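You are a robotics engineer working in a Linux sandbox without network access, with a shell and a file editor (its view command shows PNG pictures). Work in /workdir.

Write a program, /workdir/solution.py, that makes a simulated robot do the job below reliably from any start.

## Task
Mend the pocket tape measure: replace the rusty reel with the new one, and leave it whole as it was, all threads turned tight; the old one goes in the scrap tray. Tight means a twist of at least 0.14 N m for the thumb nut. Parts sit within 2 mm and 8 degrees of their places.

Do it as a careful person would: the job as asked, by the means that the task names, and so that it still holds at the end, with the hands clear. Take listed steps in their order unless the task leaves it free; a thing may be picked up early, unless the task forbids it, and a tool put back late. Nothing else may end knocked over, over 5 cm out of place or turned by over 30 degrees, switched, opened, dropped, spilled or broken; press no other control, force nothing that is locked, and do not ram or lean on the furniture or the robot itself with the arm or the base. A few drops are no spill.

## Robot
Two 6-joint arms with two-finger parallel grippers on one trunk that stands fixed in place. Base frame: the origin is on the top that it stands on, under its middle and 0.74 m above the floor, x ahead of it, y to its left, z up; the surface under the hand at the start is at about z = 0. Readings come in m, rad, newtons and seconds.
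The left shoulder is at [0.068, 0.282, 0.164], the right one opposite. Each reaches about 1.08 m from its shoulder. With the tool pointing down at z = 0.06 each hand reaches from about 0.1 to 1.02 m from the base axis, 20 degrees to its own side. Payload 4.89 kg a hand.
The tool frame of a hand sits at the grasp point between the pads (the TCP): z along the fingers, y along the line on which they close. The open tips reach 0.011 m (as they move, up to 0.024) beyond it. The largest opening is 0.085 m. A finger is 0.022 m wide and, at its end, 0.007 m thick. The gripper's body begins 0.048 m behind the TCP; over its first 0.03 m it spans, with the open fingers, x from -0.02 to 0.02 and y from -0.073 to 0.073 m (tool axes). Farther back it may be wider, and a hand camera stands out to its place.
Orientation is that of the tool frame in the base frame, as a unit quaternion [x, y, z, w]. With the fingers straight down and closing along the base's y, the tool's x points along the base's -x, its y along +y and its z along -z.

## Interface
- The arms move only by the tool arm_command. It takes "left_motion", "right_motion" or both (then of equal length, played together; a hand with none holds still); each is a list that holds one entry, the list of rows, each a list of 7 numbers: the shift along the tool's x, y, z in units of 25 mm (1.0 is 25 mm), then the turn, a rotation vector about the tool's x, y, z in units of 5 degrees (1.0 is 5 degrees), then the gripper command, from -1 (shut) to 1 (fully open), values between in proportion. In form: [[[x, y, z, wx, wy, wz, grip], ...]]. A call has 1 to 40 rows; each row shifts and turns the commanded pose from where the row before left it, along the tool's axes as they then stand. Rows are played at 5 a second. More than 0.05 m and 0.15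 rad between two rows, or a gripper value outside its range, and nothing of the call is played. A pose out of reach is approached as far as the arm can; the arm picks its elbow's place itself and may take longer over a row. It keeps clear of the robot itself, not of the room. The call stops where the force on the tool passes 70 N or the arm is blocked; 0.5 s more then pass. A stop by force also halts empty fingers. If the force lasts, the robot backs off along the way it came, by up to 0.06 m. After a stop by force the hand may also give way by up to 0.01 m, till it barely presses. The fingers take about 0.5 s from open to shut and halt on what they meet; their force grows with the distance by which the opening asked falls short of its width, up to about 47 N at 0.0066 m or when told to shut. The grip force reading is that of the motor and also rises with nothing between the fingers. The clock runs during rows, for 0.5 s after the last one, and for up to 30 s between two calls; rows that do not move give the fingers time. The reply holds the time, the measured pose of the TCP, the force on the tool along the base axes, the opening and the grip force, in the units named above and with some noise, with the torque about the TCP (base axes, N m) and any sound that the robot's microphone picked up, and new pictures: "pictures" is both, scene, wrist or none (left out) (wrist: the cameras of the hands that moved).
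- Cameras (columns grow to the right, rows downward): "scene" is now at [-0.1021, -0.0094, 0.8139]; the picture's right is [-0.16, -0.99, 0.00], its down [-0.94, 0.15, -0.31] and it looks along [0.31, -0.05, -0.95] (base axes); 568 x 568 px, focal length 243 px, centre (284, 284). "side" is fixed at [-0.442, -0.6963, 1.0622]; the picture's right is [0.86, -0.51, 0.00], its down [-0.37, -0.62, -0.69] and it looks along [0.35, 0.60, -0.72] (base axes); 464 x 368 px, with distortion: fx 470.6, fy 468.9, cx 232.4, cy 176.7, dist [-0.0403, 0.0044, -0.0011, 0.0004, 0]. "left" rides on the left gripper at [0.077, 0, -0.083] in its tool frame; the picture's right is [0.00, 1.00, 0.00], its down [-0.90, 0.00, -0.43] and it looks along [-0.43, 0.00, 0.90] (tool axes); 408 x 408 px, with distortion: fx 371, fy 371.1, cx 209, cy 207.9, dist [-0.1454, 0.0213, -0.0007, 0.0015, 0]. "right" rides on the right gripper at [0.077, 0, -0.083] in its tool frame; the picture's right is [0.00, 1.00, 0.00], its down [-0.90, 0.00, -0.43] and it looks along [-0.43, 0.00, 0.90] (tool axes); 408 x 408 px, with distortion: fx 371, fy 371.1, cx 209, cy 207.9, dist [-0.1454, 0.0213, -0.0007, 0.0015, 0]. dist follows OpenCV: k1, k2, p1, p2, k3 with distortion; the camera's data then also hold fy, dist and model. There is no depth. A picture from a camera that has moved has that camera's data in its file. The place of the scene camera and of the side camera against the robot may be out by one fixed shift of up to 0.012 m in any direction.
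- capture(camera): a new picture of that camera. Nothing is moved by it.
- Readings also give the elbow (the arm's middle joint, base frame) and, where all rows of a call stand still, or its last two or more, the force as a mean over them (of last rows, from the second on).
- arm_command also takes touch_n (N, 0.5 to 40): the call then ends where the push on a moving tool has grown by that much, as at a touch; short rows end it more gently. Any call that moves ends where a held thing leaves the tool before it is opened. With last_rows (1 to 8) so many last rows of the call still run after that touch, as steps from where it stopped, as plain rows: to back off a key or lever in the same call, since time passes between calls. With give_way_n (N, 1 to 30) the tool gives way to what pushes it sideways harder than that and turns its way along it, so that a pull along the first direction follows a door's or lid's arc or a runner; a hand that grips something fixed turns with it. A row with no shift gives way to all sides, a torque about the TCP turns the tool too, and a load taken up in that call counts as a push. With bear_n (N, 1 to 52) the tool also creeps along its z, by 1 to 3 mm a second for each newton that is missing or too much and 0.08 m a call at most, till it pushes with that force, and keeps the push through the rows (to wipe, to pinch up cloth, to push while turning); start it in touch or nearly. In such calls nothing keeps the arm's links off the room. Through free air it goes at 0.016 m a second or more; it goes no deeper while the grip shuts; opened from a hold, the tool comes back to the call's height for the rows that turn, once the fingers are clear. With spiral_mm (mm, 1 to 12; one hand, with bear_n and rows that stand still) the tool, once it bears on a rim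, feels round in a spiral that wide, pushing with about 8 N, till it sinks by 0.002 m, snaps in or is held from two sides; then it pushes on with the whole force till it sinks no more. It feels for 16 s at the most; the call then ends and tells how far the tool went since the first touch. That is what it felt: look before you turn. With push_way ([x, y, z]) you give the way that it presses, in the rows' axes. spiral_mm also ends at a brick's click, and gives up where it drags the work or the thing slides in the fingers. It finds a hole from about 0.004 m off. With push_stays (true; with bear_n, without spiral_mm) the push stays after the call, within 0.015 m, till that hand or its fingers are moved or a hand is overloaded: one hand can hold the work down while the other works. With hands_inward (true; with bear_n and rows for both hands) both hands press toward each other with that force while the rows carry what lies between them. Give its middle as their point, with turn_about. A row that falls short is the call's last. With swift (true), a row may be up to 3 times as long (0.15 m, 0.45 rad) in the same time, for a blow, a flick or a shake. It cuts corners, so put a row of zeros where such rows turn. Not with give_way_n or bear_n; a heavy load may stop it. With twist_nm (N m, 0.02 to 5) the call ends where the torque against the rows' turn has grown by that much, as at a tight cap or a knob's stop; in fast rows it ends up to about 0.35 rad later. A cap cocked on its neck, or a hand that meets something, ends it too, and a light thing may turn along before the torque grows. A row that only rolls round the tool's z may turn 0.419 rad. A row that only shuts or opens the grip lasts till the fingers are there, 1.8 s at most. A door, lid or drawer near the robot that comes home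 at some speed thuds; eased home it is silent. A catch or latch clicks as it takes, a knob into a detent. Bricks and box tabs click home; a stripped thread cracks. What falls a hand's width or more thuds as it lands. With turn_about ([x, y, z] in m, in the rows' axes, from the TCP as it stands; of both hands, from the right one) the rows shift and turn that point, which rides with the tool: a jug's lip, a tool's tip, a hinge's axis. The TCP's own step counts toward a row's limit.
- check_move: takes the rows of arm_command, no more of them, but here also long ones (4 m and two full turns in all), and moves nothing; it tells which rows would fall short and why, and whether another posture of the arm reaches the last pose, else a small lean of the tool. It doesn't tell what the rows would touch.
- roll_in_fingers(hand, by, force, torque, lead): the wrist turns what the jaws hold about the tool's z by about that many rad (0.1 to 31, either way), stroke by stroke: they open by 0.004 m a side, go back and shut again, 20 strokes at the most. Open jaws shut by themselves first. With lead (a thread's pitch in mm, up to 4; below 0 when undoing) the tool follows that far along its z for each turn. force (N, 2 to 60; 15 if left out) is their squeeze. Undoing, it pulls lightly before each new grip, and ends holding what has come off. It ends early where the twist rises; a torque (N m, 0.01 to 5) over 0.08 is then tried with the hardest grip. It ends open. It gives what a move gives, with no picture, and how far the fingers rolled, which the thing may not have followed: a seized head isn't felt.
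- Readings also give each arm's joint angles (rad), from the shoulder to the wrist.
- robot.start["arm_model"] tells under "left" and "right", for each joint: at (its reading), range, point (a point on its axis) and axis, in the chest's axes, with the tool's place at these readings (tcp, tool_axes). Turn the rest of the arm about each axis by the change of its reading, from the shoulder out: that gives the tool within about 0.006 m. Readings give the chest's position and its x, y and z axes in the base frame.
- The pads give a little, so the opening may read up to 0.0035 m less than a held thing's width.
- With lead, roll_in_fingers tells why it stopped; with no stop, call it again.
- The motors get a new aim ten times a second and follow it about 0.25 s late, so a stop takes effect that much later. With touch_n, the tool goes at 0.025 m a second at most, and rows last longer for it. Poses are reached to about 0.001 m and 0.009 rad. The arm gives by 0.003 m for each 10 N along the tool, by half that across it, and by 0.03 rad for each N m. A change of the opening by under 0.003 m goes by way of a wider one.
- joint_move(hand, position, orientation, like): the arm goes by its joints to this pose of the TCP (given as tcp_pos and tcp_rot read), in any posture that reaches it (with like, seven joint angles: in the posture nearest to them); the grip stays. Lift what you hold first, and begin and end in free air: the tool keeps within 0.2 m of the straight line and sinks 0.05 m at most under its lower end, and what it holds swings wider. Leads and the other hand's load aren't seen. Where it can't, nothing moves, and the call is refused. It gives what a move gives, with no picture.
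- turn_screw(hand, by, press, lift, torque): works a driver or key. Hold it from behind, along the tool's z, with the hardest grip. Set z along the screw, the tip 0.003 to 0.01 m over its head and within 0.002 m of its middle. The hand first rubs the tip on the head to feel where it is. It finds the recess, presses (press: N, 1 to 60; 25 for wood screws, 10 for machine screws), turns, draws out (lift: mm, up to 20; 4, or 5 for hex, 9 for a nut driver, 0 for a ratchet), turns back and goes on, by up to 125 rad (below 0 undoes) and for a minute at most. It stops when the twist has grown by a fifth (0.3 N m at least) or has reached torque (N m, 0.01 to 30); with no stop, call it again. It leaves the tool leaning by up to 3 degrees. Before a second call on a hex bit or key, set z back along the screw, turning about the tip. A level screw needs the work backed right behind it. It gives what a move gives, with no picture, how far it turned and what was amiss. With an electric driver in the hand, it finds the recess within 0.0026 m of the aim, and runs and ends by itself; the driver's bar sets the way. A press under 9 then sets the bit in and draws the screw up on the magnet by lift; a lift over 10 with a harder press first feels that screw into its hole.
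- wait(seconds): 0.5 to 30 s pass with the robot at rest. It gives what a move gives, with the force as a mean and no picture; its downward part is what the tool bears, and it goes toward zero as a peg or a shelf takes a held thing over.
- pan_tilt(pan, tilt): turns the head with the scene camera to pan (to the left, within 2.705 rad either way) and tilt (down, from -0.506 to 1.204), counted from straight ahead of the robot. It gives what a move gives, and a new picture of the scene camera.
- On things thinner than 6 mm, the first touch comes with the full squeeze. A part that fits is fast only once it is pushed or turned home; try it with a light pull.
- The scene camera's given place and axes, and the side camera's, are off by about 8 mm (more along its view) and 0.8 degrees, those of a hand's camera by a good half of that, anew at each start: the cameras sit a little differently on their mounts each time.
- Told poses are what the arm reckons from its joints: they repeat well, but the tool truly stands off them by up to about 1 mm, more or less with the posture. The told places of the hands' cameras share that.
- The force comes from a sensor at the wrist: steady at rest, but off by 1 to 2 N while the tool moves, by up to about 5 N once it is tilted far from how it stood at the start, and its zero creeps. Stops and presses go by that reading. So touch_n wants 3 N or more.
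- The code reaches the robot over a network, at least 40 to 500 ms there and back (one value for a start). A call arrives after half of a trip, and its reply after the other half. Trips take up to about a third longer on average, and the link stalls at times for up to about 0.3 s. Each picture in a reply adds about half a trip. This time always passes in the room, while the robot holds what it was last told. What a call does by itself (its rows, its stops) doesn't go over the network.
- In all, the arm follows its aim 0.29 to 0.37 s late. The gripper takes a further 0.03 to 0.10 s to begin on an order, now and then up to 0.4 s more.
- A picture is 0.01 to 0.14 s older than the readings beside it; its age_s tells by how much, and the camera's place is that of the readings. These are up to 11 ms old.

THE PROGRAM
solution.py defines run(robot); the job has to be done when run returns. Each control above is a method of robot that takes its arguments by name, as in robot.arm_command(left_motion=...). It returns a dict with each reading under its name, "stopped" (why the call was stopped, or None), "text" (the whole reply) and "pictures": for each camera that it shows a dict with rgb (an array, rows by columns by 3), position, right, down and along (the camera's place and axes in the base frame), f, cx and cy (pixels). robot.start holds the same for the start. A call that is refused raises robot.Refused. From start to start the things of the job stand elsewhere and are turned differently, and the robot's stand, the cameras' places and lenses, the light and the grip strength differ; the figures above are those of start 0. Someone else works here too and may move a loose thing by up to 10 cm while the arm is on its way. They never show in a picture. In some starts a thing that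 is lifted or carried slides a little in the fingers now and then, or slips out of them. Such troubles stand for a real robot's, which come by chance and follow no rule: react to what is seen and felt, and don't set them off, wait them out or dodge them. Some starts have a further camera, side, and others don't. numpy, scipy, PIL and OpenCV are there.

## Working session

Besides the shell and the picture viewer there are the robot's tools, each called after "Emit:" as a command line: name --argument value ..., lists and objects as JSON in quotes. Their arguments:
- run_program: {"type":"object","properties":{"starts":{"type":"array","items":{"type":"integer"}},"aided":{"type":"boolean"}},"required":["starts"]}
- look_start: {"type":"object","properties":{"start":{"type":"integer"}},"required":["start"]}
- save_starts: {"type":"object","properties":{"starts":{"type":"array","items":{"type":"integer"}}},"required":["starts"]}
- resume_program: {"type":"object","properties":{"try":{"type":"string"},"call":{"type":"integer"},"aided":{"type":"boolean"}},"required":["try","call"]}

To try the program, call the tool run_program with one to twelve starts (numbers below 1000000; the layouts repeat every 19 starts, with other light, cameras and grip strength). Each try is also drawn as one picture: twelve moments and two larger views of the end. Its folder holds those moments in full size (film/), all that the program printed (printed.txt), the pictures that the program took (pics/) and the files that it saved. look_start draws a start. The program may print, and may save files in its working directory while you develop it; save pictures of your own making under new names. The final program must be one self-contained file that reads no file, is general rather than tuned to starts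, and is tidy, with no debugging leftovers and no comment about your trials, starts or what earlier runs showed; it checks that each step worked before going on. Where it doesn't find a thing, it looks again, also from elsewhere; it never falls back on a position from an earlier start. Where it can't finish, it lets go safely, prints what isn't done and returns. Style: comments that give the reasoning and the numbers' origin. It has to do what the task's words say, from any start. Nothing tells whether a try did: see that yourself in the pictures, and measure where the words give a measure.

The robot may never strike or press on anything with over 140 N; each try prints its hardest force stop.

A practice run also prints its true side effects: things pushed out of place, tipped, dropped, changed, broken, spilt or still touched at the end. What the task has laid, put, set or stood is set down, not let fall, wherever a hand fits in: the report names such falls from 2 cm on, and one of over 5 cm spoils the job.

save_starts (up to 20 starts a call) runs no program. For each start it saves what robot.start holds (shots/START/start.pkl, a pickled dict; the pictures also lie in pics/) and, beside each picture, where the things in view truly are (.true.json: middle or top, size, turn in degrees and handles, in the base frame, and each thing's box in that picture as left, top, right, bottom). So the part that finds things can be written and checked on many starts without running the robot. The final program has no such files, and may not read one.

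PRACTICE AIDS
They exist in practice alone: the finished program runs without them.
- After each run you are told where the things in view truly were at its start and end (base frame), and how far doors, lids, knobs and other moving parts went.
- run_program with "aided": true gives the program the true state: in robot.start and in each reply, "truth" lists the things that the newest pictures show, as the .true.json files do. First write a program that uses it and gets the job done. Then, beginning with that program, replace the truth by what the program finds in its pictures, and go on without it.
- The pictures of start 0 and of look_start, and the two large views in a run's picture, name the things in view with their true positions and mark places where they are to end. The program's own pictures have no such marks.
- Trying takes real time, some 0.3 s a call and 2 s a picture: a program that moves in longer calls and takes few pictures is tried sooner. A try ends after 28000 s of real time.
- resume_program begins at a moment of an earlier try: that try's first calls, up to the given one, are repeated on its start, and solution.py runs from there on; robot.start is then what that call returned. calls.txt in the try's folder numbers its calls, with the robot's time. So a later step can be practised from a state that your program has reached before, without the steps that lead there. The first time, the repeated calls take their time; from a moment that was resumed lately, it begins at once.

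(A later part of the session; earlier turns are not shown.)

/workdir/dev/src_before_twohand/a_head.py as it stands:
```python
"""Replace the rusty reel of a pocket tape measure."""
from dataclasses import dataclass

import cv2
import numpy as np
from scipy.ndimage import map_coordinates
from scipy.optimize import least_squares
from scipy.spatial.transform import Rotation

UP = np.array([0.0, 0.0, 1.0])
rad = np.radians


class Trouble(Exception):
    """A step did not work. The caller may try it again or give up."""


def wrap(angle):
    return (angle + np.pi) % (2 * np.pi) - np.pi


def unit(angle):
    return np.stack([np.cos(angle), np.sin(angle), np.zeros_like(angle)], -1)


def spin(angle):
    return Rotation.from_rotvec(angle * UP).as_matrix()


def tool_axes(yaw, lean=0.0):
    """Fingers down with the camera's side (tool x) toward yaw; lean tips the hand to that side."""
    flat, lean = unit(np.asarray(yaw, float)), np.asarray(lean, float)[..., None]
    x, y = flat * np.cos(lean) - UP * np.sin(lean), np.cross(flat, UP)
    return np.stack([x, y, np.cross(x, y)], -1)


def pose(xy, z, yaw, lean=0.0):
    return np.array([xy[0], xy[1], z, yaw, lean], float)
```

```bash
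cd /workdir; cat runs/025_start19/trace.txt; cat runs/025_start19/printed.txt | tail -30
```

```text
[20 #11] leaflet (293.4 -21.8 0.0 y-100.5) err(-4.6 4.2 0.0 y-0.5) [' err(-0.4 5.0 -4', ' err(-2.8 2.3 0.', ' err(-13.8 -5.0 ']
[39 #23] calib right 0.096 [ -4.7  -4.3  -3.3  -0.5   6.1 -34.4] 0.90
[41 #25] see tape measure CLOSED_CASE (112.9 12.0 0.0 y-164.6) 0.77  err(1.1 -0.1 0.0 y-39.6)
[52 #29] take tape measure w19.6  (0.1 -1.8 -53.3 y-161.8) 0.87  err(1.1 -1.1 0.0 y-36.6)
[61 #32] held True (-0.1 -1.8 -53.3 y-162.2) 0.91 fit  err(0.2 -1.7 -0.1 y-37.2)
[67 #35] let go tape measure (80.1 -114.6 0.2 y-162.2) F [0.3 1.3 0. ] case 0.91  err(34.1 124.9 0.0 y-39.6)
[70 #39] see tape measure CLOSED_CASE (79.9 -113.9 0.0 y-122.6) 0.94  err(1.2 -1.0 0.0 y2.4)
[76 #43] nut top 60.9
Trouble: the nut does not come loose
   strokes 4+310:1
[94 #55] see tape measure CLOSED_CASE (81.7 -114.6 0.0 y-171.5) 0.95  err(1.4 -0.8 0.0 y1.5)
Trouble: the nut does not come loose
   strokes 1+313:1
[112 #66] see tape measure CLOSED_CASE (83.4 -115.3 0.0 y142.1) 0.95  err(1.4 -1.5 0.0 y2.1)
Trouble: the nut does not come loose
   strokes 0+314:2
[130 #77] see tape measure CLOSED_CASE (86.0 -115.6 0.0 y96.3) 0.98  err(0.9 -1.3 0.0 y2.3)
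   strokes 52+262:55 313+1:7 314+0:-39 312+2:-85 313+1:-133 313+1:-180 314+0:134 314+0:88 314+0:41
[281 #162] take thumb nut w18.5  (0.6 -1.9 -28.1 y-22.4) 0.89  err(1.6 -1.2 0.0 y-45.4)
[287 #167] held True (0.4 -1.7 -28.1 y-22.4) 0.93 fit  err(1.7 -0.5 -0.7 y-45.4)
[293 #170] let go thumb nut (-85.7 -115.0 -0.3 y7.6) F [-0.4  0.6  0.6] case 0.42  err(0.8 0.0 0.0 y1.6)
[298 #174] see tape measure CLOSED_CASE (106.6 -121.9 0.0 y7.7) 0.91  err(1.9 -0.8 0.0 y1.7)
[307 #178] take cover w57.2  (-0.6 -1.3 -24.3 y50.6) 0.72  err(0.5 -0.7 0.0 y2.1)
[314 #181] held True (-1.0 -1.6 -24.3 y50.0) 0.89 fit  err(0.6 -1.6 0.1 y1.1)
[317 #183] let go cover (139.1 245.5 7.4 y35.1) F [-0.3  1.   0.7] case 0.91  err(1.9 -0.8 0.0 y1.7)
[323 #187] see tape measure RUSTY_IN_CASE (106.5 -122.4 0.0 y7.3) 0.77  err(1.8 -1.2 0.0 y1.3)
[325 #189] tray (-6.0 -219.5 0.0 y0.0)  err(0.0 -2.5 0.0 y73.0)
[325 #189] use left
[363 #204] calib left 0.073 [-1.9 -1.9  2.8  0.9 12.9 -0.3] 0.72
[365 #206] see tape measure RUSTY_IN_CASE (105.5 -121.5 0.0 y5.5) 0.84  err(0.8 -0.3 0.0 y-0.5)
[373 #210] take rusty reel w44.9  (0.2 0.2 -34.6 y50.6) 0.98  err(1.8 -0.6 0.0 y1.0)
[379 #213] held True (0.2 0.1 -34.6 y50.5) 1.00 fit  err(0.8 -0.4 0.3 y1.4)
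[385 #216] let go rusty reel (-14.3 -219.8 4.1 y35.4) F [ 0.2 -0.5  0.9] case 0.84  err(0.8 -0.3 0.0 y0.5)
[389 #220] see rusty reel RUSTY_REEL (-14.6 -219.7 4.0 y48.5) 1.00  err(0.6 0.1 0.0 y14.5)
[406 #233] calib left 0.099 [-2.6 -2.1  3.4  1.5 17.2 -1.4] 0.77
[408 #235] see tape measure EMPTY_CASE (105.1 -121.5 0.0 y5.4) 0.75  err(0.4 -0.3 0.0 y0.4)
[413 #237] see new reel NEW_REEL (34.4 196.7 4.0 y64.7) 0.83  err(0.6 0.4 0.0 y0.7)
[413 #237] use right
[431 #242] see new reel NEW_REEL (34.0 197.0 4.0 y65.3) 0.75  err(0.2 0.7 0.0 y1.3)
[441 #246] take new reel w44.5  (0.6 -1.4 -33.6 y50.0) 0.59  err(1.5 -0.3 0.0 y2.3)
[448 #249] held True (1.4 -1.2 -33.6 y49.4) 0.65 fit  err(1.2 -1.5 -0.3 y1.5)
[462 #253] seated after 3 calls, gap -0.3
[462 #253] let go new reel (106.6 -121.2 2.7 y6.3) F [-1.6 -0.2  5.3] case 0.81  err(0.4 -1.5 0.0 y1.6)
[467 #258] see tape measure NEW_IN_CASE (106.6 -120.5 0.0 y6.4) 0.85  err(0.9 -0.3 0.0 y1.4)
[470 #260] see cover COVER (132.4 243.9 0.0 y36.1) 0.95  err(0.5 -0.4 0.0 y2.1)
Trouble: the fingers did not get down to the cover
[475 #262] make safe [133.  244.   27.3] [-0.6  1.   1.8] w74.7 stopped in row 14 (right hand): the force on the tool changed by as much as was asked; the commanded pose now lies on the row's line, as far along as the tool got
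[479 #265] see tape measure NEW_IN_CASE (107.1 -120.5 0.0 y5.5) 0.85  err(1.4 -0.4 0.0 y0.5)
[482 #267] see cover COVER (132.8 243.4 0.0 y35.2) 0.93  err(0.8 -0.9 0.0 y1.2)
[489 #271] take cover w57.2  (0.8 -1.8 -24.4 y31.3) 0.95  err(1.0 -1.2 0.0 y1.4)
[496 #274] held True (0.8 -1.3 -24.4 y31.3) 0.87 fit  err(-0.0 -1.5 -0.8 y0.7)
[510 #278] seated after 3 calls, gap -0.3
[510 #278] let go cover (107.4 -119.4 10.7 y6.0) F [-0.7  0.6  3.4] case 0.96  err(-0.6 -1.3 0.0 y0.8)
[515 #283] see tape measure CLOSED_CASE (107.7 -119.5 0.0 y7.0) 0.92  err(-0.0 -1.4 0.0 y2.0)
[517 #285] see thumb nut NUT (-86.2 -115.0 0.0 y0.0) 0.90  err(0.8 -1.0 0.0 y-53.0)
Trouble: the grip on the thumb nut failed
[523 #288] make safe [ -85.9 -114.7   28.6] [-0.5  0.6  0.2] w0.0 None
[527 #292] see tape measure CLOSED_CASE (107.8 -119.4 0.0 y6.4) 0.98  err(0.1 -1.2 0.0 y1.4)
[533 #298] MISS thumb nut NUT (2.7 -45.8 0.0 y0.0) 0.00  err(135.7 156.2 0.0 y-49.0)
[542 #304] MISS thumb nut NUT (-0.3 -45.9 0.0 y0.0) 0.12  err(132.7 156.1 0.0 y-49.0)
[548 #308] see thumb nut NUT (-132.6 -203.1 0.0 y0.0) 0.81  err(0.4 -1.1 0.0 y-49.0)
[554 #312] take thumb nut w19.6  (0.0 -0.4 -28.1 y79.1) 0.79  err(-0.1 -1.3 0.0 y-45.0)
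[560 #315] held True (0.1 -0.9 -28.1 y79.0) 0.64 fit  err(-0.5 -1.0 0.4 y-45.2)
[565 #318] seated after 2 calls, gap 0.3
[565 #318] let go thumb nut (108.0 -118.5 31.3 y3.8) F [-0.3  0.7  0.2] case 1.00  err(-0.0 -1.4 0.0 y3.1)
[568 #322] see tape measure CLOSED_CASE (108.4 -117.5 0.0 y6.8) 0.94  err(-0.3 -0.4 0.0 y2.8)
   strokes 313+1:79 310+4:128 312+2:175 314+0:-139 313+1:-92 311+3:-45 282+32:34 2+312:31
[707 #399] nut top 60.8
[707 #399] make safe [ 123.  -127.7   75.4] [-0.3  1.  -0.4] w0.0 None
[709 #402] see tape measure CLOSED_CASE (123.0 -128.0 0.0 y8.4) 1.00  err(2.3 -0.9 0.0 y2.4)
[717 #406] take tape measure w20.0  (-0.1 -2.4 -53.8 y-74.4) 0.91  err(2.7 -0.8 0.0 y4.1)
[724 #409] held True (-0.7 -2.0 -53.8 y-76.8) 0.97 fit  err(2.8 0.5 0.2 y1.2)
[730 #412] let go tape measure (-115.2 -115.1 -0.2 y43.1) F [-0.4  1.7  0.2] case 0.97  err(240.0 -12.1 0.0 y-33.6)
[733 #416] see tape measure CLOSED_CASE (-115.4 -115.0 0.0 y43.9) 0.99  err(1.6 0.9 0.0 y1.9)
[733 #416] stance right toward 128 bank 50 room 29
[749 #424] see tape measure CLOSED_CASE (-113.9 -115.6 0.0 y169.8) 0.99  err(0.8 0.6 0.0 y1.8)
[749 #424] stance right toward 120 bank 50 room 27
[784 #436] pinned [-1.7  0.9 -2.4] [-0.1  2.6 29.5] turner [0.2 1.3 1.4]
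[919 #570] wrench True -1/25 -2/25 w-2 w-2 w-2 -2/19 -8/19 7/18 8/18 9/18 10/18 13/18 12/18 15/18 18/18 17/18 -2/26 -1/26 w-2 w-2 w-1 1/18 17/18 18/18 22/18 w10 22/18 w10 22/18 w10 28/19 w12 24/19 w11 18/19 25/19 w13 27/19 w13 -1/24 -1/24 w-2 w0 w-1 7/19 26/19 w14 28/19 w15 28/19 w14 32/19 w16 37/19 w18 34/19 w16 34/19 w17 37/19 w28 37/19 w18 34/20 w17 0/25 0/26 w-1 w-1 w-1 10/20 28/20 w15 25/20 w15 21/20 w15 15/20 5/20 -5/19 -2/19 22/18 w14 28/19 w15 34/19 w18 -1/25 -2/25 w-2 w-1 w-1 9/19 32/19 w16 36/20 w18 32/20 w17 31/20 w19 30/20 w18 21/20 w16 16/20 5/20 -2/19 -6/19 -1/25 -1/25 w-1 w-1 w-1 4/18 27/18 w17 31/19 w17 42/19 w21 35/19 w21 39/19 w21 37/20 w22 35/20 w22 29/20 w19 24/20 w17 18/20 [-4.6 -1.7 -0.8] [ 5.4  3.9 26.6]
[951 #581] see tape measure CLOSED_CASE (-116.8 -120.3 0.0 y160.5) 0.95  err(-1.0 0.2 0.0 y2.5)
[951 #581] rel -103
[957 #585] take tape measure w20.0  (0.8 -1.3 -53.6 y-167.8) 0.92  err(-0.2 -0.6 0.0 y-0.5)
[968 #589] let go tape measure (112.7 12.3 0.3 y-164.9) F [0.3 2.1 0.3] case 0.92  err(-229.1 -133.7 0.0 y-35.5)
[971 #593] see tape measure CLOSED_CASE (112.2 13.2 0.0 y-163.0) 0.97  err(-0.0 -0.2 0.0 y1.0)
[971 #593] rel -103
The tape measure is mended.
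Trouble: the nut does not come loose
Trouble: the nut does not come loose
Trouble: the nut does not come loose
Trouble: the fingers did not get down to the cover
Trouble: the grip on the thumb nut failed
The tape measure is mended.
```

```bash
cd /workdir; cat runs/025_start22/trace.txt; cat dev/calls.py
```

```text
[25 #11] leaflet (-191.2 -30.0 0.0 y93.0) [' err(1.1 -0.0 0.', ' err(-0.0 -0.1 0', ' err(0.9 1.8 0.0']
[54 #23] calib right 0.096 [ 1.3 -1.1  2.4 -3.3 -1.8  3. ] 0.97
[57 #25] see tape measure CLOSED_CASE (123.8 -32.1 0.0 y41.3) 0.98  err(-0.2 -1.2 0.0 y-0.7)
[64 #29] take tape measure w19.2  (-0.3 0.5 -53.4 y-150.2) 0.89  err(-0.1 -0.5 0.0 y0.0)
[71 #32] held True (-0.1 0.4 -53.4 y-150.1) 0.87 fit  err(0.7 -0.5 -0.7 y0.1)
[79 #35] let go tape measure (169.9 5.0 0.0 y45.1) F [ 0.  -0.3 -0.2] case 0.87  err(-46.2 -38.2 0.0 y-3.7)
[83 #39] see tape measure CLOSED_CASE (169.6 5.1 0.0 y44.8) 0.98  err(-0.4 -1.0 0.0 y-0.2)
[93 #43] nut top 59.8
Trouble: the nut does not come loose
   strokes -3+318:1
[114 #55] see tape measure CLOSED_CASE (170.6 4.8 0.0 y3.4) 0.92  err(-0.1 -1.1 0.0 y0.4)
Trouble: the nut does not come loose
   strokes 1+313:1
[138 #67] see tape measure CLOSED_CASE (170.6 5.4 0.0 y-42.2) 0.93  err(-0.4 -1.5 0.0 y-0.2)
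Trouble: the nut does not come loose
   strokes 0+314:2
[161 #78] see tape measure CLOSED_CASE (171.4 5.2 0.0 y-87.9) 0.98  err(0.4 -1.1 0.0 y0.1)
Trouble: the nut does not come loose
   strokes 1+313:3
[185 #90] see tape measure CLOSED_CASE (172.0 5.1 0.0 y-134.3) 0.94  err(0.1 -0.8 0.0 y-0.3)
   strokes 183+131:-174 312+2:139 314+0:93 314+0:48 314+0:2 314+0:-43 314+0:-89 314+0:-135 315+0:179
[371 #175] take thumb nut w18.4  (-0.5 -0.4 -28.8 y-18.1) 0.77  err(-0.0 -0.6 0.0 y-175.7)
[378 #180] held True (-0.2 0.1 -28.8 y-18.2) 0.56 fit  err(0.3 -0.6 -0.3 y-175.8)
[386 #183] let go thumb nut (200.3 -84.4 -0.3 y-3.2) F [-0.1  0.   0.9] case 0.32  err(0.4 -0.7 0.0 y-0.7)
[391 #187] see tape measure CLOSED_CASE (178.9 6.3 0.0 y3.5) 1.00  err(0.2 -1.6 0.0 y-0.5)
[401 #191] take cover w57.2  (-0.3 0.1 -25.3 y50.4) 0.98  err(-0.0 -0.5 0.0 y0.0)
[407 #194] held True (-0.4 0.0 -25.3 y50.5) 0.91 fit  err(0.3 -0.6 0.1 y0.5) tilt1
[415 #197] let go cover (185.2 125.2 -0.4 y5.5) F [-0.5 -0.3  1. ] case 1.00  err(0.2 -1.6 0.0 y-0.5)
[420 #201] see tape measure RUSTY_IN_CASE (179.2 5.8 0.0 y4.2) 0.85  err(0.5 -2.1 0.0 y0.2)
[424 #203] tray (27.0 181.7 0.0 y0.0)  err(-1.0 -0.3 0.0 y-64.0)
[427 #205] see tape measure RUSTY_IN_CASE (179.1 5.8 0.0 y4.1) 0.87  err(0.4 -2.1 0.0 y0.1)
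[436 #209] take rusty reel w44.8  (0.7 -0.1 -34.1 y50.0) 0.96  err(0.7 -2.2 0.0 y-0.2)
[443 #212] held True (0.6 -0.0 -34.1 y49.7) 1.00 fit  err(1.8 -1.9 0.2 y-0.3)
[451 #215] let go rusty reel (20.6 186.4 3.9 y4.6) F [ 0.3 -0.5  0.4] case 0.87  err(0.4 -2.1 0.0 y0.1)
[455 #219] see rusty reel RUSTY_REEL (20.0 186.6 4.0 y141.3) 1.00  err(1.1 -1.8 0.0 y136.3)
[459 #221] see tape measure EMPTY_CASE (179.2 6.0 0.0 y3.7) 0.80  err(0.5 -1.9 0.0 y-0.3)
[462 #223] see new reel NEW_REEL (18.6 -114.2 0.0 y66.8) 0.76  err(0.5 -1.2 0.0 y-0.2)
[472 #227] take new reel w45.2  (-0.0 -0.4 -34.5 y35.1) 0.77  err(0.8 0.0 0.0 y-0.1)
[481 #230] held True (0.6 -0.1 -34.5 y34.2) 0.63 fit  err(1.1 -1.3 0.1 y-1.3)
[492 #233] seated after 2 calls, gap -0.2
[492 #233] let go new reel (179.4 6.0 2.8 y3.3) F [-0.4 -0.2  0.5] case 0.78  err(0.4 -2.3 0.0 y-0.5)
[497 #237] see tape measure NEW_IN_CASE (179.2 6.6 0.0 y3.4) 0.88  err(0.5 -1.3 0.0 y-0.6)
[499 #239] see cover COVER (185.7 125.0 0.0 y5.3) 0.99  err(1.0 -0.8 0.0 y0.3)
[508 #243] take cover w57.2  (0.2 0.2 -24.6 y50.0) 0.90  err(0.8 -0.7 0.0 y0.4)
[513 #246] held True (-0.0 0.1 -24.6 y50.0) 0.96 fit  err(-0.3 -0.8 0.0 y0.3)
[532 #250] seated after 3 calls, gap -0.1
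[532 #250] let go cover (178.5 5.8 10.9 y3.2) F [-0.4 -0.5  3.1] case 0.91  err(0.1 -0.9 0.0 y0.2)
[538 #255] see tape measure CLOSED_CASE (178.6 5.4 0.0 y3.2) 1.00  err(-0.1 -1.5 0.0 y0.2)
[541 #257] see thumb nut NUT (200.4 -85.5 0.0 y0.0) 1.00  err(0.4 -1.5 0.0 y-172.0)
[548 #261] take thumb nut w19.6  (0.3 0.0 -27.7 y45.0) 0.93  err(0.5 -1.7 0.0 y-172.0)
[555 #264] held True (0.2 -0.1 -27.7 y45.1) 0.91 fit  err(0.3 -1.4 0.2 y-172.0)
[561 #267] seated after 2 calls, gap 0.7
[561 #267] let go thumb nut (178.2 6.0 31.7 y0.1) F [-0.3 -0.4  0.7] case 0.97  err(0.8 -2.6 0.0 y-0.2)
[565 #271] see tape measure CLOSED_CASE (177.6 6.8 0.0 y2.8) 0.99  err(-0.1 -1.1 0.0 y-0.2)
   strokes 314+0:-145 314+0:-100 314+0:-54 313+1:-8 314+0:37 314+0:83 271+43:171 3+311:168
[735 #347] nut top 59.6
[735 #347] make safe [181.2   9.7  74.9] [-0.4  0.5 -0.6] w0.0 None
[738 #350] see tape measure CLOSED_CASE (181.5 9.4 0.0 y3.7) 0.98  err(-0.2 -1.5 0.0 y0.7)
[738 #350] stance left toward -45 bank 50 room 34
[738 #350] use left
[783 #366] calib left 0.096 [-2.  -6.9  2.  -2.2 -7.9  1.5] 0.99
[786 #368] see tape measure CLOSED_CASE (182.0 10.8 0.0 y3.6) 1.00  err(0.3 -0.2 0.0 y0.6)
[786 #368] stance left toward -45 bank 50 room 34
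[819 #379] pinned [ 2.7  0.6 -3.7] [-2.2 -4.1 29.8] turner [0.2 1.2 0.9]
[862 #410] wrench True 0/25 0/25 w0 w-1 w0 -2/19 2/19 5/19 7/18 8/18 9/18 11/18 12/18 11/18 13/18 17/18 0/26 -1/26 w-2 w-2 w-1 3/18 15/18 15/18 19/18 w8 17/18 33/19 w21 43/19 w34 [ 4.   4.9 -0.3] [-3.  -6.3 27.6]
[885 #420] see tape measure CLOSED_CASE (182.5 13.8 0.0 y0.1) 1.00  err(0.8 -0.2 0.0 y0.1)
[885 #420] rel 113
[892 #424] take tape measure w19.6  (0.6 -0.2 -53.9 y-150.1) 0.95  err(0.5 0.3 0.0 y0.2)
[903 #428] let go tape measure (123.7 -32.7 0.2 y41.3) F [-0.4  0.2  0.3] case 0.95  err(58.5 46.7 0.0 y-41.9)
[908 #432] see tape measure CLOSED_CASE (124.2 -32.8 0.0 y41.5) 0.98  err(0.2 0.0 0.0 y-0.5)
[908 #432] rel 112
The tape measure is mended.
import pickle,sys,numpy as np
from scipy.spatial.transform import Rotation as R
np.set_printoptions(precision=1,suppress=True,linewidth=240)
run,a,b=sys.argv[1],int(sys.argv[2]),int(sys.argv[3]); names=sys.argv[4:]
log=pickle.load(open(f'/workdir/runs/{run}/log.pkl','rb'))
for i,(n,kw,rep) in enumerate(log):
    if not a<=i<=b: continue
    h='left' if 'left_motion' in kw or kw.get('camera')=='left' else 'right'
    o={k:v for k,v in kw.items() if 'motion' not in k}
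    rows=kw.get(h+'_motion',[[]])[0]
    s=f"#{i} {rep.get('clock',0):.1f} {n[:3]} {h[0]} {len(rows)} {o}"
    if h+'_tcp_pos' in rep:
        M=R.from_quat(rep[h+'_tcp_rot']).as_matrix()
        s+=f" p{np.array(rep[h+'_tcp_pos'])*1000} y{np.degrees(np.arctan2(M[1,0],M[0,0])):.1f} t{np.degrees(M[:2,2])} F{np.array(rep[h+'_wrist_force'])} M{np.array(rep[h+'_moment'])*1000} w{rep[h+'_width']*1000:.1f} {str(rep.get('stopped'))[:50]}"
    for t in rep.get('truth') or []:
        if 'centre' in t and any(x in t['name'] for x in names): s+=f"\n      {t['name']} {np.array(t['centre'])*1000} {np.array(t['foot_top_z'])*1000} y{t['yaw']} t{t['tilt']}"
    print(s)
```

```bash
cd /workdir; for s in 23 26 28 30 31 32 33 34 35 36; do echo "== $s"; grep -E "Trouble|strokes|wrench|rel |nut top|pinned|stance|mended|Not done" runs/025_start$s/trace.txt | cut -c1-420; done
```

```text
== 23
[50 #29] nut top 60.5
   strokes 250+64:-122 312+2:-170 314+0:145 314+0:99 314+0:53 313+1:7 313+1:-39 314+0:-84
   strokes 319+-4:-48 313+1:-2 313+1:44 312+2:91 313+1:137 313+1:-176 278+36:-92 3+311:-97
[576 #309] nut top 60.9
[579 #312] stance left toward -67 bank -50 room 27
[592 #321] stance left toward -67 bank -50 room 26
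[621 #332] pinned [ 1.3  0.  -3.3] [-5.8  0.4 27.8] turner [ 1.9  0.8 -0.1]
[658 #364] wrench True 3/26 3/26 w3 w3 w3 7/19 12/19 13/19 14/19 15/19 19/19 17/19 19/19 22/19 25/19 w12 23/19 3/24 1/24 w2 w2 w3 7/19 23/19 w12 22/19 23/19 w10 35/19 w29 45/19 w35 [ 4.4  2.2 -0.5] [-6.6 -2.9 24.9]
[677 #373] rel -157
[689 #382] rel -157
[700 #390] rel -157
The tape measure is mended.
== 26
[89 #36] nut top 60.2
   strokes 274+40:-82 313+1:-121 314+0:-167 314+0:149 314+0:103 314+0:58 314+0:12 315+0:-32
Trouble: the new reel slid in the fingers
Trouble: the left hand lost its load
Trouble: the new reel was not found
Trouble: the new reel was not found
Trouble: the new reel was not found
Trouble: the new reel was not found
Trouble: the new reel was not found
Trouble: the new reel was not found
Not done: the new reel is not in; the tape measure is not screwed shut; the nut is not tight; the tape measure may not lie as it lay
== 28
[60 #30] nut top 60.2
   strokes 273+41:-85 313+1:-131 313+1:-177 313+1:137 313+1:91 314+0:46 313+1:-1 313+1:-46
   strokes 318+-3:12 314+0:58 314+0:103 314+0:149 314+0:-166 314+0:-120 276+38:-36 5+309:-42
[555 #278] nut top 60.5
[557 #281] stance right toward 60 bank 50 room 32
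[574 #289] stance right toward 60 bank 50 room 31
[605 #300] pinned [ 2.1  0.9 -3.5] [ 1.   3.2 29.9] turner [ 0.9 -1.3  0.2]
[692 #366] wrench True -1/26 -1/26 w-1 w-1 w-2 -3/18 8/18 8/18 9/18 8/18 9/18 12/18 14/18 13/18 16/18 16/18 0/26 -1/26 w-2 w-2 w-3 4/19 17/19 20/19 w7 19/19 w9 19/19 w8 22/19 w17 23/19 w10 24/19 w10 25/19 w17 28/19 w10 25/19 w11 -1/26 -2/26 w0 w-1 w-1 10/19 24/19 w13 31/19 w12 26/19 w13 32/19 w14 33/19 w14 33/19 w15 34/19 w16 34/19 w16 13/19 49/19 w40 [-8.7  5.2  0.4] [10.6 -2.7 22.3]
[712 #375] rel -157
[726 #383] rel -158
The tape measure is mended.
== 30
[63 #43] nut top 60.0
Trouble: the nut does not come loose
   strokes 1+313:1
Trouble: the nut does not come loose
   strokes 0+315:1
Trouble: the nut does not come loose
   strokes 0+314:2
Trouble: the nut does not come loose
   strokes 1+313:3
Trouble: the nut does not come loose
   strokes 0+314:3
Trouble: the nut does not come loose
   strokes 3+311:7
   strokes 287+27:-65 313+1:-111 314+0:-157 314+0:158 313+1:112 314+0:66 314+0:20 314+0:-25
Trouble: the right hand lost its load
Trouble: the cover stuck 2 mm over its seat
   strokes 315+0:21 314+0:66 314+0:113 313+1:161 312+2:-138 314+0:-92 288+26:-21 3+311:-25
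[740 #438] nut top 60.0
[742 #441] stance right toward -180 bank -50 room 29
[755 #450] stance right toward -180 bank -50 room 29
[793 #462] pinned [ 0.4 -1.4 -2.4] [-0.3  4.3 26.7] turner [-0.7 -1.6  0.4]
[854 #524] wrench True 0/25 0/25 w0 w0 w0 0/20 12/20 9/20 12/20 13/20 12/20 15/20 11/20 19/20 17/20 18/20 0/25 -1/25 w-1 w0 w-1 3/20 21/20 w10 27/20 w11 23/20 w12 27/20 w11 22/20 w12 23/20 w12 23/20 w14 28/20 w14 25/20 w14 25/20 w11 -2/26 -1/26 w-2 w-1 w-1 9/20 23/20 w17 31/20 w24 26/20 w22 18/20 12/20 1/19 -6/19 20/18 w19 41/19 w32 [-0.7 -6.9  0.6] [-1.3  8.9 27.6]
[880 #535] rel -113
[896 #547] rel -113
The tape measure is mended.
== 31
[54 #30] nut top 60.0
   strokes 273+41:-86 314+0:-131 314+0:-176 314+0:140 314+0:96 314+0:52 312+2:11 314+0:-34
   strokes 314+0:30 314+0:76 314+0:121 313+1:166 314+0:-148 314+0:-103 265+49:-9
[482 #268] nut top 59.9
[486 #271] stance right toward 157 bank -50 room 23
[499 #280] stance right toward 157 bank -50 room 23
[540 #292] pinned [-1.2 -1.8 -2.5] [-0.2 -1.6 30.7] turner [-0.6  1.3  0.6]
[699 #427] wrench True 1/25 2/25 w2 w1 w0 1/19 -6/19 7/19 10/18 12/18 13/18 15/18 14/18 17/18 16/18 18/18 1/26 2/26 w0 w1 w1 4/18 20/18 24/18 w12 21/18 w10 23/18 w12 24/18 w13 25/19 w10 25/19 w13 26/19 w15 26/19 w13 32/19 w15 0/24 0/24 w0 w1 w0 8/19 29/19 w14 29/19 w16 32/19 w17 34/19 w18 38/19 w18 37/19 w21 40/19 w17 43/19 w22 37/19 w24 35/20 w20 2/25 1/25 w1 w2 w1 10/20 30/20 w17 27/20 w16 26/20 w18 21/20 15/20 5/2
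[726 #437] rel -141
[739 #446] rel -141
The tape measure is mended.
== 32
[98 #49] nut top 59.9
Trouble: the nut does not come loose
   strokes 8+306:0
Trouble: the nut does not come loose
   strokes 1+313:1
Trouble: the nut does not come loose
   strokes 1+313:3
Trouble: the nut does not come loose
   strokes 9+305:12
   strokes 311+3:-35 314+0:-80 313+1:-126 314+0:-172 313+1:143 320+-5:96 307+7:50 323+-8:4
   strokes 310+4:24 315+0:69 314+0:115 314+0:160 313+1:-154 314+0:-107 271+43:-18 1+313:-19
[733 #384] nut top 60.1
[735 #387] stance left toward 7 bank -50 room 30
[747 #395] stance left toward 0 bank 50 room 29
[778 #406] pinned [ 0.5  1.7 -2.4] [-2.4 -3.8 30.3] turner [2.4 2.5 0.8]
[842 #463] wrench True -2/25 -1/25 w-1 w-1 w-2 -1/20 -7/19 8/18 8/18 11/18 12/18 14/18 15/18 17/18 18/18 19/18 w10 0/26 -1/26 w-2 w-2 w-2 0/18 18/18 18/18 19/18 w10 20/18 w14 22/18 w10 22/18 w11 23/18 w13 26/18 w14 24/19 w13 26/19 w14 -2/26 -1/26 w-2 w-2 w-2 7/19 28/19 w12 26/19 w14 29/19 w15 28/19 w17 38/19 w31 [-2.2  7.3  1.6] [ 2.3 -6.3 29.7]
[864 #473] rel -112
[883 #485] rel -112
The tape measure is mended.
== 33
[56 #29] nut top 60.4
   strokes 269+45:-97 313+1:-144 314+0:170 314+0:124 313+1:78 313+1:32 313+1:-14 314+0:-59
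Trouble: the right hand lost its load
Trouble: the fingers did not get down to the rusty reel
Trouble: the fingers did not get down to the rusty reel
Trouble: the fingers did not get down to the rusty reel
Trouble: the right hand lost its load
Trouble: the thumb nut was not found
Trouble: the thumb nut was not found
Trouble: the thumb nut was not found
Trouble: the thumb nut was not found
Trouble: the thumb nut was not found
Trouble: the thumb nut was not found
Trouble: the thumb nut was not found
Not done: the tape measure is not screwed shut; the nut is not tight; the tape measure may not lie as it lay
== 34
[47 #29] nut top 60.8
   strokes 257+57:-112 312+2:-159 313+1:155 314+0:109 313+1:63 314+0:17 314+0:-29 314+0:-74
Trouble: the thumb nut slipped out
Trouble: the thumb nut slid in the fingers
   strokes 312+2:-38 310+4:11 314+0:57 313+1:103 313+1:149 313+1:-165 277+37:-83 4+310:-86
[516 #308] nut top 60.6
[540 #325] stance left toward -90 bank 50 room 39
[579 #342] stance left toward -90 bank 50 room 39
[615 #354] pinned [ 0.4 -0.8 -1.9] [-3.4 -3.2 25.5] turner [ 0.5 -0.7  0.8]
[687 #423] wrench True 2/24 1/24 w0 w0 w1 1/18 9/18 12/18 12/18 14/18 17/18 18/18 22/18 w12 19/18 22/18 w11 22/18 w13 1/24 2/24 w1 w1 w2 8/18 23/18 w12 24/19 w13 24/19 w14 27/19 w15 27/19 w14 30/19 w16 31/19 w15 31/19 w23 33/19 w19 34/19 w19 2/25 1/25 w1 w1 w0 11/19 31/19 w17 31/19 w21 36/19 w20 30/19 w16 32/19 w19 36/19 w22 35/19 w20 32/19 w19 49/19 w42 [8.4 0.4 1.9] [-9.5 -5.2 26. ]
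[718 #436] rel 157
[736 #448] rel 158
The tape measure is mended.
== 35
[79 #44] nut top 60.2
Trouble: the nut does not come loose
   strokes 0+314:1
Trouble: the nut does not come loose
   strokes 1+313:2
Trouble: the nut does not come loose
   strokes 0+314:2
Trouble: the nut does not come loose
   strokes 0+314:3
Trouble: the nut does not come loose
   strokes 2+312:6
   strokes 213+101:-141 314+0:174 314+0:128 314+0:82 314+0:36 314+0:-10 311+3:-59 314+0:-105
   strokes 315+0:-57 314+0:-12 314+0:34 314+0:80 315+0:125 314+0:170 271+43:-102 4+310:-106
[674 #379] nut top 60.5
[677 #382] stance right toward 165 bank -50 room 28
[700 #387] stance right toward 165 bank -50 room 27
[718 #395] stance right toward 165 bank -50 room 27
[728 #403] stance right toward 165 bank -50 room 27
[768 #415] pinned [-0.4 -1.3 -2.2] [ 1.3  1.3 30.3] turner [-1.  -1.1  0.4]
[802 #447] wrench True 0/25 -1/25 w-1 w-1 w-1 1/20 9/20 9/20 11/20 10/20 6/20 -2/19 9/19 12/18 16/18 13/18 -2/24 -1/24 w-2 w-2 w-1 2/18 15/18 17/18 18/18 20/18 w8 18/18 30/18 w21 45/19 w31 [ 0.1 -4.8  0.6] [-0.4  4.5 30.6]
[830 #457] rel -157
[853 #469] rel -158
The tape measure is mended.
== 36
[93 #49] nut top 60.7
Trouble: the nut does not come loose
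   strokes 9+305:1
Trouble: the nut does not come loose
   strokes 0+314:1
Trouble: the nut does not come loose
   strokes 1+313:2
Trouble: the nut does not come loose
   strokes 1+313:3
Trouble: the nut does not come loose
   strokes 2+312:7
   strokes 261+53:-92 314+0:-138 314+0:176 314+0:130 314+0:84 314+0:38 314+0:-7 314+0:-53
Trouble: the new reel slid in the fingers
   strokes 314+0:-10 314+0:35 314+0:82 314+0:127 314+0:173 314+0:-141 280+34:-49 8+306:-56
[659 #372] nut top 60.4
[661 #375] stance left toward -45 bank 50 room 35
[674 #383] stance left toward -52 bank 50 room 32
[702 #394] pinned [ 1.7  0.  -4.3] [-4.2 -1.1 30.1] turner [2.8 0.3 0.1]
[767 #455] wrench True -1/24 -1/24 w-1 w-1 w1 4/18 10/18 12/18 12/18 15/18 16/18 18/18 18/18 22/18 w11 20/18 w10 20/18 w11 0/24 -1/24 w-1 w0 w0 3/19 23/19 w9 22/19 w11 23/19 w13 25/19 w12 26/19 w12 26/19 w13 28/19 w15 29/19 w14 30/19 w14 30/19 w16 -1/25 0/25 w0 w0 w0 6/19 29/19 w14 29/19 w15 32/19 w16 23/19 w25 48/19 w41 [3.9 5.6 0.5] [-4.  -4.5 26.5]
[785 #464] rel -157
[804 #476] rel -158
The tape measure is mended.
```

```bash
cd /workdir; sed -n '8,60p' runs/025_start26/trace.txt | cut -c1-250; echo; sed -n '8,70p' runs/025_start33/trace.txt | cut -c1-250
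```

```text
[253 #117] held False (-0.8 -0.1 -28.9 y49.6) 0.48 fit  err(-0.2 -0.6 -0.5 y26.8)
[261 #120] let go thumb nut (140.0 154.4 -0.5 y-55.6) F [ 0.1  0.  -0.4] case 0.38  err(0.1 -0.3 0.0 y-0.0)
[266 #124] see tape measure CLOSED_CASE (49.8 125.4 0.0 y-40.9) 0.98  err(-0.2 -0.5 0.0 y0.1)
[278 #128] take cover w57.1  (0.2 -0.0 -23.6 y-129.0) 0.95  err(0.0 -0.0 0.0 y0.9)
[283 #131] held False (0.2 -0.0 -23.6 y-129.0) 0.62 fit  err(-0.8 -2.1 0.0 y2.8) tilt2
[290 #134] let go cover (-54.8 184.7 0.1 y-39.1) F [-0.3 -0.4  0.6] case 0.98  err(-0.2 -0.5 0.0 y0.1)
[295 #138] see tape measure RUSTY_IN_CASE (49.7 126.3 0.0 y-41.8) 0.87  err(-0.4 0.4 0.0 y-0.8)
[299 #140] tray (115.0 -129.3 0.0 y0.0)  err(1.0 -2.3 0.0 y104.0)
[302 #142] see tape measure RUSTY_IN_CASE (49.9 126.2 0.0 y-40.3) 0.86  err(-0.1 0.4 0.0 y0.7)
[310 #146] take rusty reel w44.9  (1.0 0.6 -34.1 y-129.6) 0.96  err(-0.1 1.3 0.0 y2.0)
[318 #149] held True (0.7 0.4 -34.1 y-129.8) 1.00 fit  err(-0.6 1.4 -0.3 y1.3)
[325 #152] let go rusty reel (113.5 -121.4 4.2 y-39.7) F [-0.3 -0.4  0.8] case 0.86  err(-0.1 0.4 0.0 y0.7)
[329 #156] see rusty reel RUSTY_REEL (113.4 -121.5 4.0 y-15.4) 1.00  err(0.2 1.0 0.0 y25.6)
[333 #158] see tape measure EMPTY_CASE (49.1 126.3 0.0 y-41.3) 0.82  err(-0.9 0.5 0.0 y-0.3)
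[336 #160] see new reel NEW_REEL (180.2 69.9 0.0 y-151.5) 0.77  err(-0.1 0.9 0.0 y-0.5)
[347 #164] take new reel w44.9  (0.5 -0.4 -34.8 y-129.5) 0.58  err(-0.4 -0.1 0.0 y0.0)
[354 #167] held False (0.5 -0.4 -34.8 y-129.5) 0.71 fit  err(-0.3 1.6 0.1 y-1.5) tilt1
Trouble: the new reel slid in the fingers
[354 #167] make safe [46.9 76.1 78.9] [ 0.5 -0.5 -1.2] w43.9 None
Trouble: the left hand lost its load
[359 #168] make safe [  95.1 -123.1   87.7] [-0.3 -0.6 -0.2] w0.0 stopped in row 13 (left hand): the held thing left the tool; the commanded pose is now the measured one
[364 #171] see tape measure EMPTY_CASE (49.2 126.4 0.0 y-41.5) 0.84  err(-0.8 0.5 0.0 y-0.5)
[368 #173] MISS new reel NEW_REEL (95.5 -122.6 52.9 y-40.7) 0.71  err(-12.4 -14.7 30.9 y13.3)
[372 #175] MISS new reel NEW_REEL (95.5 -122.6 52.9 y-40.7) 0.71  err(-12.4 -14.7 30.9 y13.3)
[400 #188] use right
[446 #204] MISS new reel NEW_REEL (96.2 -94.8 0.0 y0.0) 0.71  err(-11.7 13.1 -22.0 y54.0)
Trouble: the new reel was not found
[467 #216] calib right 0.070 [-4.4 -3.7 -4.2 -2.6 -5.7  2.2] 0.86
[470 #218] see tape measure EMPTY_CASE (50.0 126.5 0.0 y-41.4) 0.87  err(0.0 0.7 0.0 y-0.4)
[474 #220] MISS new reel NEW_REEL (95.5 -122.6 52.9 y-40.7) 0.71  err(-12.4 -14.7 30.9 y13.3)
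[481 #224] MISS new reel NEW_REEL (128.5 -95.6 4.0 y0.0) 0.20  err(20.6 12.3 -18.0 y54.0)
[489 #228] MISS new reel NEW_REEL (103.5 -92.6 0.0 y0.0) 0.20  err(-4.4 15.3 -22.0 y54.0)
[512 #239] use left
Trouble: the new reel was not found
[560 #255] see tape measure EMPTY_CASE (49.6 126.1 0.0 y-41.6) 0.81  err(-0.4 0.2 0.0 y-0.6)
[565 #257] MISS new reel NEW_REEL (95.5 -122.6 52.9 y-40.7) 0.16  err(-12.4 -14.7 30.9 y13.3)
[569 #259] MISS new reel NEW_REEL (95.5 -122.6 52.9 y-40.7) 0.16  err(-12.4 -14.7 30.9 y13.3)
[597 #272] use right
[643 #288] MISS new reel NEW_REEL (101.1 -93.8 0.0 y0.0) 0.16  err(-6.8 14.1 -22.0 y54.0)
Trouble: the new reel was not found
[651 #291] see tape measure EMPTY_CASE (50.0 126.7 0.0 y-41.3) 0.85  err(-0.1 0.9 0.0 y-0.3)
[657 #295] MISS new reel NEW_REEL (110.0 -90.6 4.0 y0.0) 0.36  err(2.1 17.3 -18.0 y54.0)
[664 #299] MISS new reel NEW_REEL (126.5 -94.2 4.0 y0.0) 0.21  err(18.6 13.7 -18.0 y54.0)
[673 #303] MISS new reel NEW_REEL (101.0 -93.6 0.0 y0.0) 0.21  err(-6.9 14.3 -22.0 y54.0)
[695 #314] use left
Trouble: the new reel was not found
[743 #330] see tape measure EMPTY_CASE (49.6 126.0 0.0 y-41.6) 0.82  err(-0.4 0.2 0.0 y-0.6)
[749 #332] MISS new reel NEW_REEL (95.5 -122.6 52.9 y-40.7) 0.17  err(-12.4 -14.7 30.9 y13.3)
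[753 #334] MISS new reel NEW_REEL (95.5 -122.6 52.9 y-40.7) 0.17  err(-12.4 -14.7 30.9 y13.3)
[781 #347] use right
[829 #363] MISS new reel NEW_REEL (101.8 -93.8 0.0 y0.0) 0.17  err(-6.1 14.1 -22.0 y54.0)
Trouble: the new reel was not found
[835 #365] see tape measure EMPTY_CASE (49.8 126.4 0.0 y-41.5) 0.86  err(-0.2 0.5 0.0 y-0.5)

[223 #113] let go thumb nut (154.2 65.1 -0.4 y-73.9) F [0.8 0.5 1.1] case 0.00  err(-1.0 0.0 0.0 y-0.0)
[228 #117] see tape measure CLOSED_CASE (221.6 133.3 0.0 y-68.8) 0.95  err(-0.9 0.1 0.0 y0.2)
[239 #121] take cover w57.1  (0.4 -0.6 -24.9 y49.7) 1.00  err(-0.8 0.1 0.0 y0.1)
[244 #124] held True (0.3 -0.6 -24.9 y49.7) 1.00 fit  err(-1.7 0.3 -0.2 y0.0)
[251 #127] let go cover (185.3 245.5 -0.0 y-70.5) F [ 1.  -0.4  1.2] case 0.95  err(-0.9 0.1 0.0 y0.2)
[256 #131] see tape measure RUSTY_IN_CASE (220.6 132.4 0.0 y-68.9) 0.70  err(-2.0 -0.8 0.0 y0.1)
[260 #133] tray (142.2 -167.3 0.0 y0.0)  err(0.2 1.7 0.0 y121.0)
[263 #135] see tape measure RUSTY_IN_CASE (220.6 132.7 0.0 y-68.9) 0.76  err(-2.0 -0.6 0.0 y0.1)
[271 #139] take rusty reel w44.4  (0.6 -0.5 -34.2 y49.8) 0.89  err(-2.0 -0.7 0.0 y2.7)
Trouble: the right hand lost its load
[277 #141] make safe [172.6 -99.8  78.4] [ 0.7 -0.1  0.5] w0.0 stopped in row 13 (right hand): the held thing left the tool; the commanded pose is now the measured one
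[281 #144] see tape measure EMPTY_CASE (220.2 133.5 0.0 y-70.1) 0.75  err(-1.4 0.3 0.0 y-1.1)
[284 #146] see rusty reel RUSTY_REEL (180.5 -83.5 0.0 y-12.4) 1.00  err(-0.9 -0.7 0.0 y4.6)
[286 #148] tray (140.8 -169.3 0.0 y0.0)  err(0.8 2.7 0.0 y121.0)
[289 #150] see rusty reel RUSTY_REEL (180.6 -83.3 0.0 y-11.9) 1.00  err(-0.8 -0.6 0.0 y5.1)
Trouble: the fingers did not get down to the rusty reel
[295 #152] make safe [181.3 -83.3  44.2] [0.2 0.7 1.7] w62.4 stopped in row 10 (right hand): the force on the tool changed by as much as was asked; the commanded pose now lies on the row's line, as far along as the tool got
[299 #155] see tape measure EMPTY_CASE (220.2 133.6 0.0 y-69.0) 0.79  err(-1.3 0.4 0.0 y-0.0)
[302 #157] see rusty reel RUSTY_REEL (181.3 -83.4 0.0 y-9.1) 1.00  err(-0.1 -0.6 0.0 y7.9)
[305 #159] tray (139.1 -169.4 0.0 y0.0)  err(-0.9 2.6 0.0 y121.0)
[307 #161] see rusty reel RUSTY_REEL (181.1 -83.5 0.0 y-8.5) 1.00  err(-0.3 -0.7 0.0 y8.5)
Trouble: the fingers did not get down to the rusty reel
[313 #163] make safe [181.9 -83.   44. ] [ 0.3 -0.5  2.3] w62.4 stopped in row 11 (right hand): the force on the tool changed by as much as was asked; the commanded pose now lies on the row's line, as far along as the tool got
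[318 #167] see tape measure EMPTY_CASE (220.3 133.4 0.0 y-69.5) 0.70  err(-1.3 0.2 0.0 y-0.5)
[320 #169] see rusty reel RUSTY_REEL (181.3 -82.9 0.0 y-6.9) 1.00  err(-0.1 -0.1 0.0 y10.1)
[323 #171] tray (138.7 -169.8 0.0 y0.0)  err(-2.3 2.2 0.0 y121.0)
[326 #173] see rusty reel RUSTY_REEL (181.4 -83.1 0.0 y-7.4) 1.00  err(-0.1 -0.3 0.0 y9.6)
Trouble: the fingers did not get down to the rusty reel
[331 #175] make safe [182.3 -82.8  44. ] [1.  0.  2.1] w62.4 stopped in row 11 (right hand): the force on the tool changed by as much as was asked; the commanded pose now lies on the row's line, as far along as the tool got
[336 #179] see tape measure EMPTY_CASE (220.5 133.5 0.0 y-69.5) 0.69  err(-1.0 0.3 0.0 y-0.5)
[339 #181] see rusty reel RUSTY_REEL (181.6 -82.8 0.0 y-8.2) 1.00  err(0.2 -0.1 0.0 y8.8)
[341 #183] tray (138.4 -170.2 0.0 y0.0)  err(-2.6 1.8 0.0 y121.0)
[344 #185] see rusty reel RUSTY_REEL (181.6 -82.8 0.0 y-8.0) 1.00  err(0.1 -0.1 0.0 y9.0)
[353 #189] take rusty reel w44.9  (0.9 -0.6 -33.8 y81.7) 0.88  err(-1.3 -1.0 0.0 y9.8)
[358 #192] held True (0.9 -0.6 -33.8 y80.6) 0.92 fit  err(-0.2 -0.8 0.3 y8.6)
[365 #195] let go rusty reel (132.2 -163.7 4.1 y-9.4) F [ 0.1 -0.1  1.2] case 0.69  err(-1.0 0.3 0.0 y-0.5)
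[369 #199] see rusty reel RUSTY_REEL (132.3 -163.7 4.0 y-20.7) 1.00  err(-0.2 -1.0 0.0 y-2.7)
[372 #201] see tape measure EMPTY_CASE (220.2 133.5 0.0 y-69.4) 0.77  err(-1.3 0.3 0.0 y-0.4)
[375 #203] see new reel NEW_REEL (240.5 -16.1 0.0 y-160.0) 0.81  err(-1.9 -0.7 0.0 y1.0)
[385 #207] take new reel w44.9  (0.8 0.2 -34.9 y48.9) 0.60  err(-1.8 0.7 0.0 y-0.1)
[392 #210] held True (0.3 -0.4 -34.9 y48.8) 0.82 fit  err(-1.5 0.1 -0.4 y0.4)
[403 #213] seated after 2 calls, gap -0.3
[403 #213] let go new reel (220.6 133.3 2.7 y-69.1) F [-0.2 -0.2  1.8] case 0.65  err(-1.5 -0.7 0.0 y-0.3)
[407 #217] see tape measure NEW_IN_CASE (220.6 133.5 0.0 y-69.6) 0.75  err(-1.0 -0.7 0.0 y-0.6)
[410 #219] see cover COVER (185.3 245.4 0.0 y-70.5) 0.96  err(-1.2 0.2 0.0 y0.5)
[418 #223] take cover w57.1  (0.1 -0.7 -24.5 y50.2) 1.00  err(-1.6 0.3 0.0 y0.7)
[423 #226] held True (0.4 -0.8 -24.5 y50.1) 1.00 fit  err(-1.2 0.1 0.2 y0.1)
[432 #229] seated after 2 calls, gap 0.1
[432 #229] let go cover (220.3 133.5 11.1 y-68.9) F [0.9 0.3 1.4] case 0.81  err(-1.1 -0.5 0.0 y0.1)
[436 #233] see tape measure CLOSED_CASE (220.6 133.7 0.0 y-69.1) 0.97  err(-0.9 -0.5 0.0 y-0.1)
[439 #235] see thumb nut NUT (153.9 63.9 0.0 y0.0) 0.52  err(-1.1 -1.1 0.0 y134.0)
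[446 #239] take thumb nut w18.7  (-0.9 -0.5 -28.1 y104.9) 0.44  err(-1.6 -0.1 0.0 y131.0)
Trouble: the right hand lost its load
[451 #241] make safe [209.2 145.   98.8] [-0.5 -0.5 -0.8] w0.0 stopped in row 8 (right hand): the held thing left the tool; the commanded pose is now the measured one
[455 #244] see tape measure CLOSED_CASE (220.6 133.7 0.0 y-69.3) 0.99  err(-0.9 -0.6 0.0 y-0.3)
[459 #248] MISS thumb nut NUT (140.0 168.3 0.0 y0.0) 0.13  err(-54.0 110.3 4.0 y-106.0) tilt90
[465 #252] MISS thumb nut NUT (146.5 172.8 0.0 y0.0) 0.29  err(-47.5 114.8 4.0 y-106.0) tilt90
[473 #256] MISS thumb nut NUT (194.6 56.1 0.0 y0.0) 0.27  err(0.6 -1.9 4.0 y-106.0) tilt90
[481 #260] MISS thumb nut NUT (140.6 172.1 0.0 y0.0) 0.23  err(-53.4 114.1 4.0 y-106.0) tilt90
[503 #271] MISS thumb nut NUT (8.0 254.1 0.0 y0.0) 0.25  err(-186.0 196.1 4.0 y-106.0) tilt90
[507 #273] MISS thumb nut NUT (36.8 146.9 0.0 y0.0) 0.20  err(-157.2 88.9 4.0 y-106.0) tilt90
[507 #273] use left
[559 #296] calib left 0.000 [0. 0. 0. 0. 0. 0.] 0.23
```

```bash
cd /workdir; cat dev/off.py; cat dev/proxy.py; ls runs/025_start33/pics | head -3; ls runs/025_start33/pics | wc -l; nproc
```

```text
"""Offline harness: rebuild Views from logs."""
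import pickle,types,sys,time,glob
src=''.join(open(f'/workdir/src/{f}').read() for f in ('a_head.py','b_arm.py','c_vision.py'))
exec(src)
sys.path.insert(0,'/workdir/dev'); from mont import montage
np.set_printoptions(precision=1,suppress=True,linewidth=220)
def fakehand(name): return types.SimpleNamespace(name=name,camera_fix=np.zeros(6))
def mkview(h,rd,pic):
    h.position=np.array(rd[h.name+'_tcp_pos']); h.axes=Rotation.from_quat(rd[h.name+'_tcp_rot']).as_matrix(); h.width=rd[h.name+'_width']
    return View(h,pic)
def captures(run):
    """(index, hand name, readings, picture, truth)"""
    rd={}; out=[]; T={}
    for i,(name,kw,rep) in enumerate(pickle.load(open(f'/workdir/runs/{run}/log.pkl','rb'))):
        rd.update(rep)
        T=dict(T,**{t['name']:t for t in rep.get('truth') or [] if 'centre' in t})
        if name=='capture' and kw['camera'] in('left','right'): out.append((i,kw['camera'],dict(rd),rep['pictures'][kw['camera']],T))
    return out
def tplace(T,name):
    t=T[name]; y=rad(t['yaw']); off={'reel':[.0078,-.0031],'nut':[0,0],'case':[.0013,0],'cover':[.0013,0]}.get(name.split()[-1],[0,0])
    return np.r_[np.array(t['centre'][:2])-spin(y)[:2,:2]@off,t['foot_top_z'][0],y,0,0]
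def fm(p): return '(%.1f %.1f %.1f y%.1f t%.1f %.1f)'%(*(p[:3]*1000),*np.degrees([wrap(p[3]),p[4],p[5]]))
def draw(v,look,place,k=3,half=90):
    im=cv2.resize(v.picture['rgb'][...,::-1],None,fx=k,fy=k,interpolation=cv2.INTER_CUBIC)
    pts,found,ac,w=match_edges(v,look,place,v.hand.camera_fix,2); u=v.project(to_base(pts,place))
    for a,b,ww in zip(u,found,w):
        ok=np.linalg.norm(a-b)<.9 and ww>.3
        cv2.circle(im,tuple(((a+.5)*k).astype(int).tolist()),1,(0,255,0) if ok else (0,0,255),-1)
    c=(np.clip(v.project(place[:3]+look.top*UP),half,408-half)*k).astype(int)
    return im[c[1]-half*k:c[1]+half*k,c[0]-half*k:c[0]+half*k].copy()
import pickle, time, traceback
class Proxy:
    """Development only: records every call and reply."""
    def __init__(s, robot):
        s._r = robot; s.start = robot.start; s.Refused = robot.Refused; s.log = [('start', {}, robot.start)]; s.truth = {}; s.clock = 0
        s._take(robot.start)
        if 'arm_model' not in s.start: s.start = dict(s.start, arm_model={'left': {'point': [[0.06, 0.42, 0]]}, 'right': {'point': [[0.06, -0.42, 0]]}})
        s.start.setdefault('pictures', {})
    def _take(s, rep):
        s.clock = rep.get('clock', s.clock)
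        for t in rep.get('truth') or []:
            if 'centre' in t: s.truth[t['name']] = t
    def __getattr__(s, name):
        def f(**kw):
            rep = getattr(s._r, name)(**kw); s.log.append((name, kw, rep)); s._take(rep); return rep
        return f
    def save(s): pickle.dump(s.log, open('log.pkl', 'wb'))
_run = run
def run(robot):
    global PROXY
    PROXY = Proxy(robot)
    try: _run(PROXY)
    except BaseException: traceback.print_exc(); print(traceback.format_exc())
    finally: PROXY.save()
000_left.json
000_left.png
000_right.json
534
2
```

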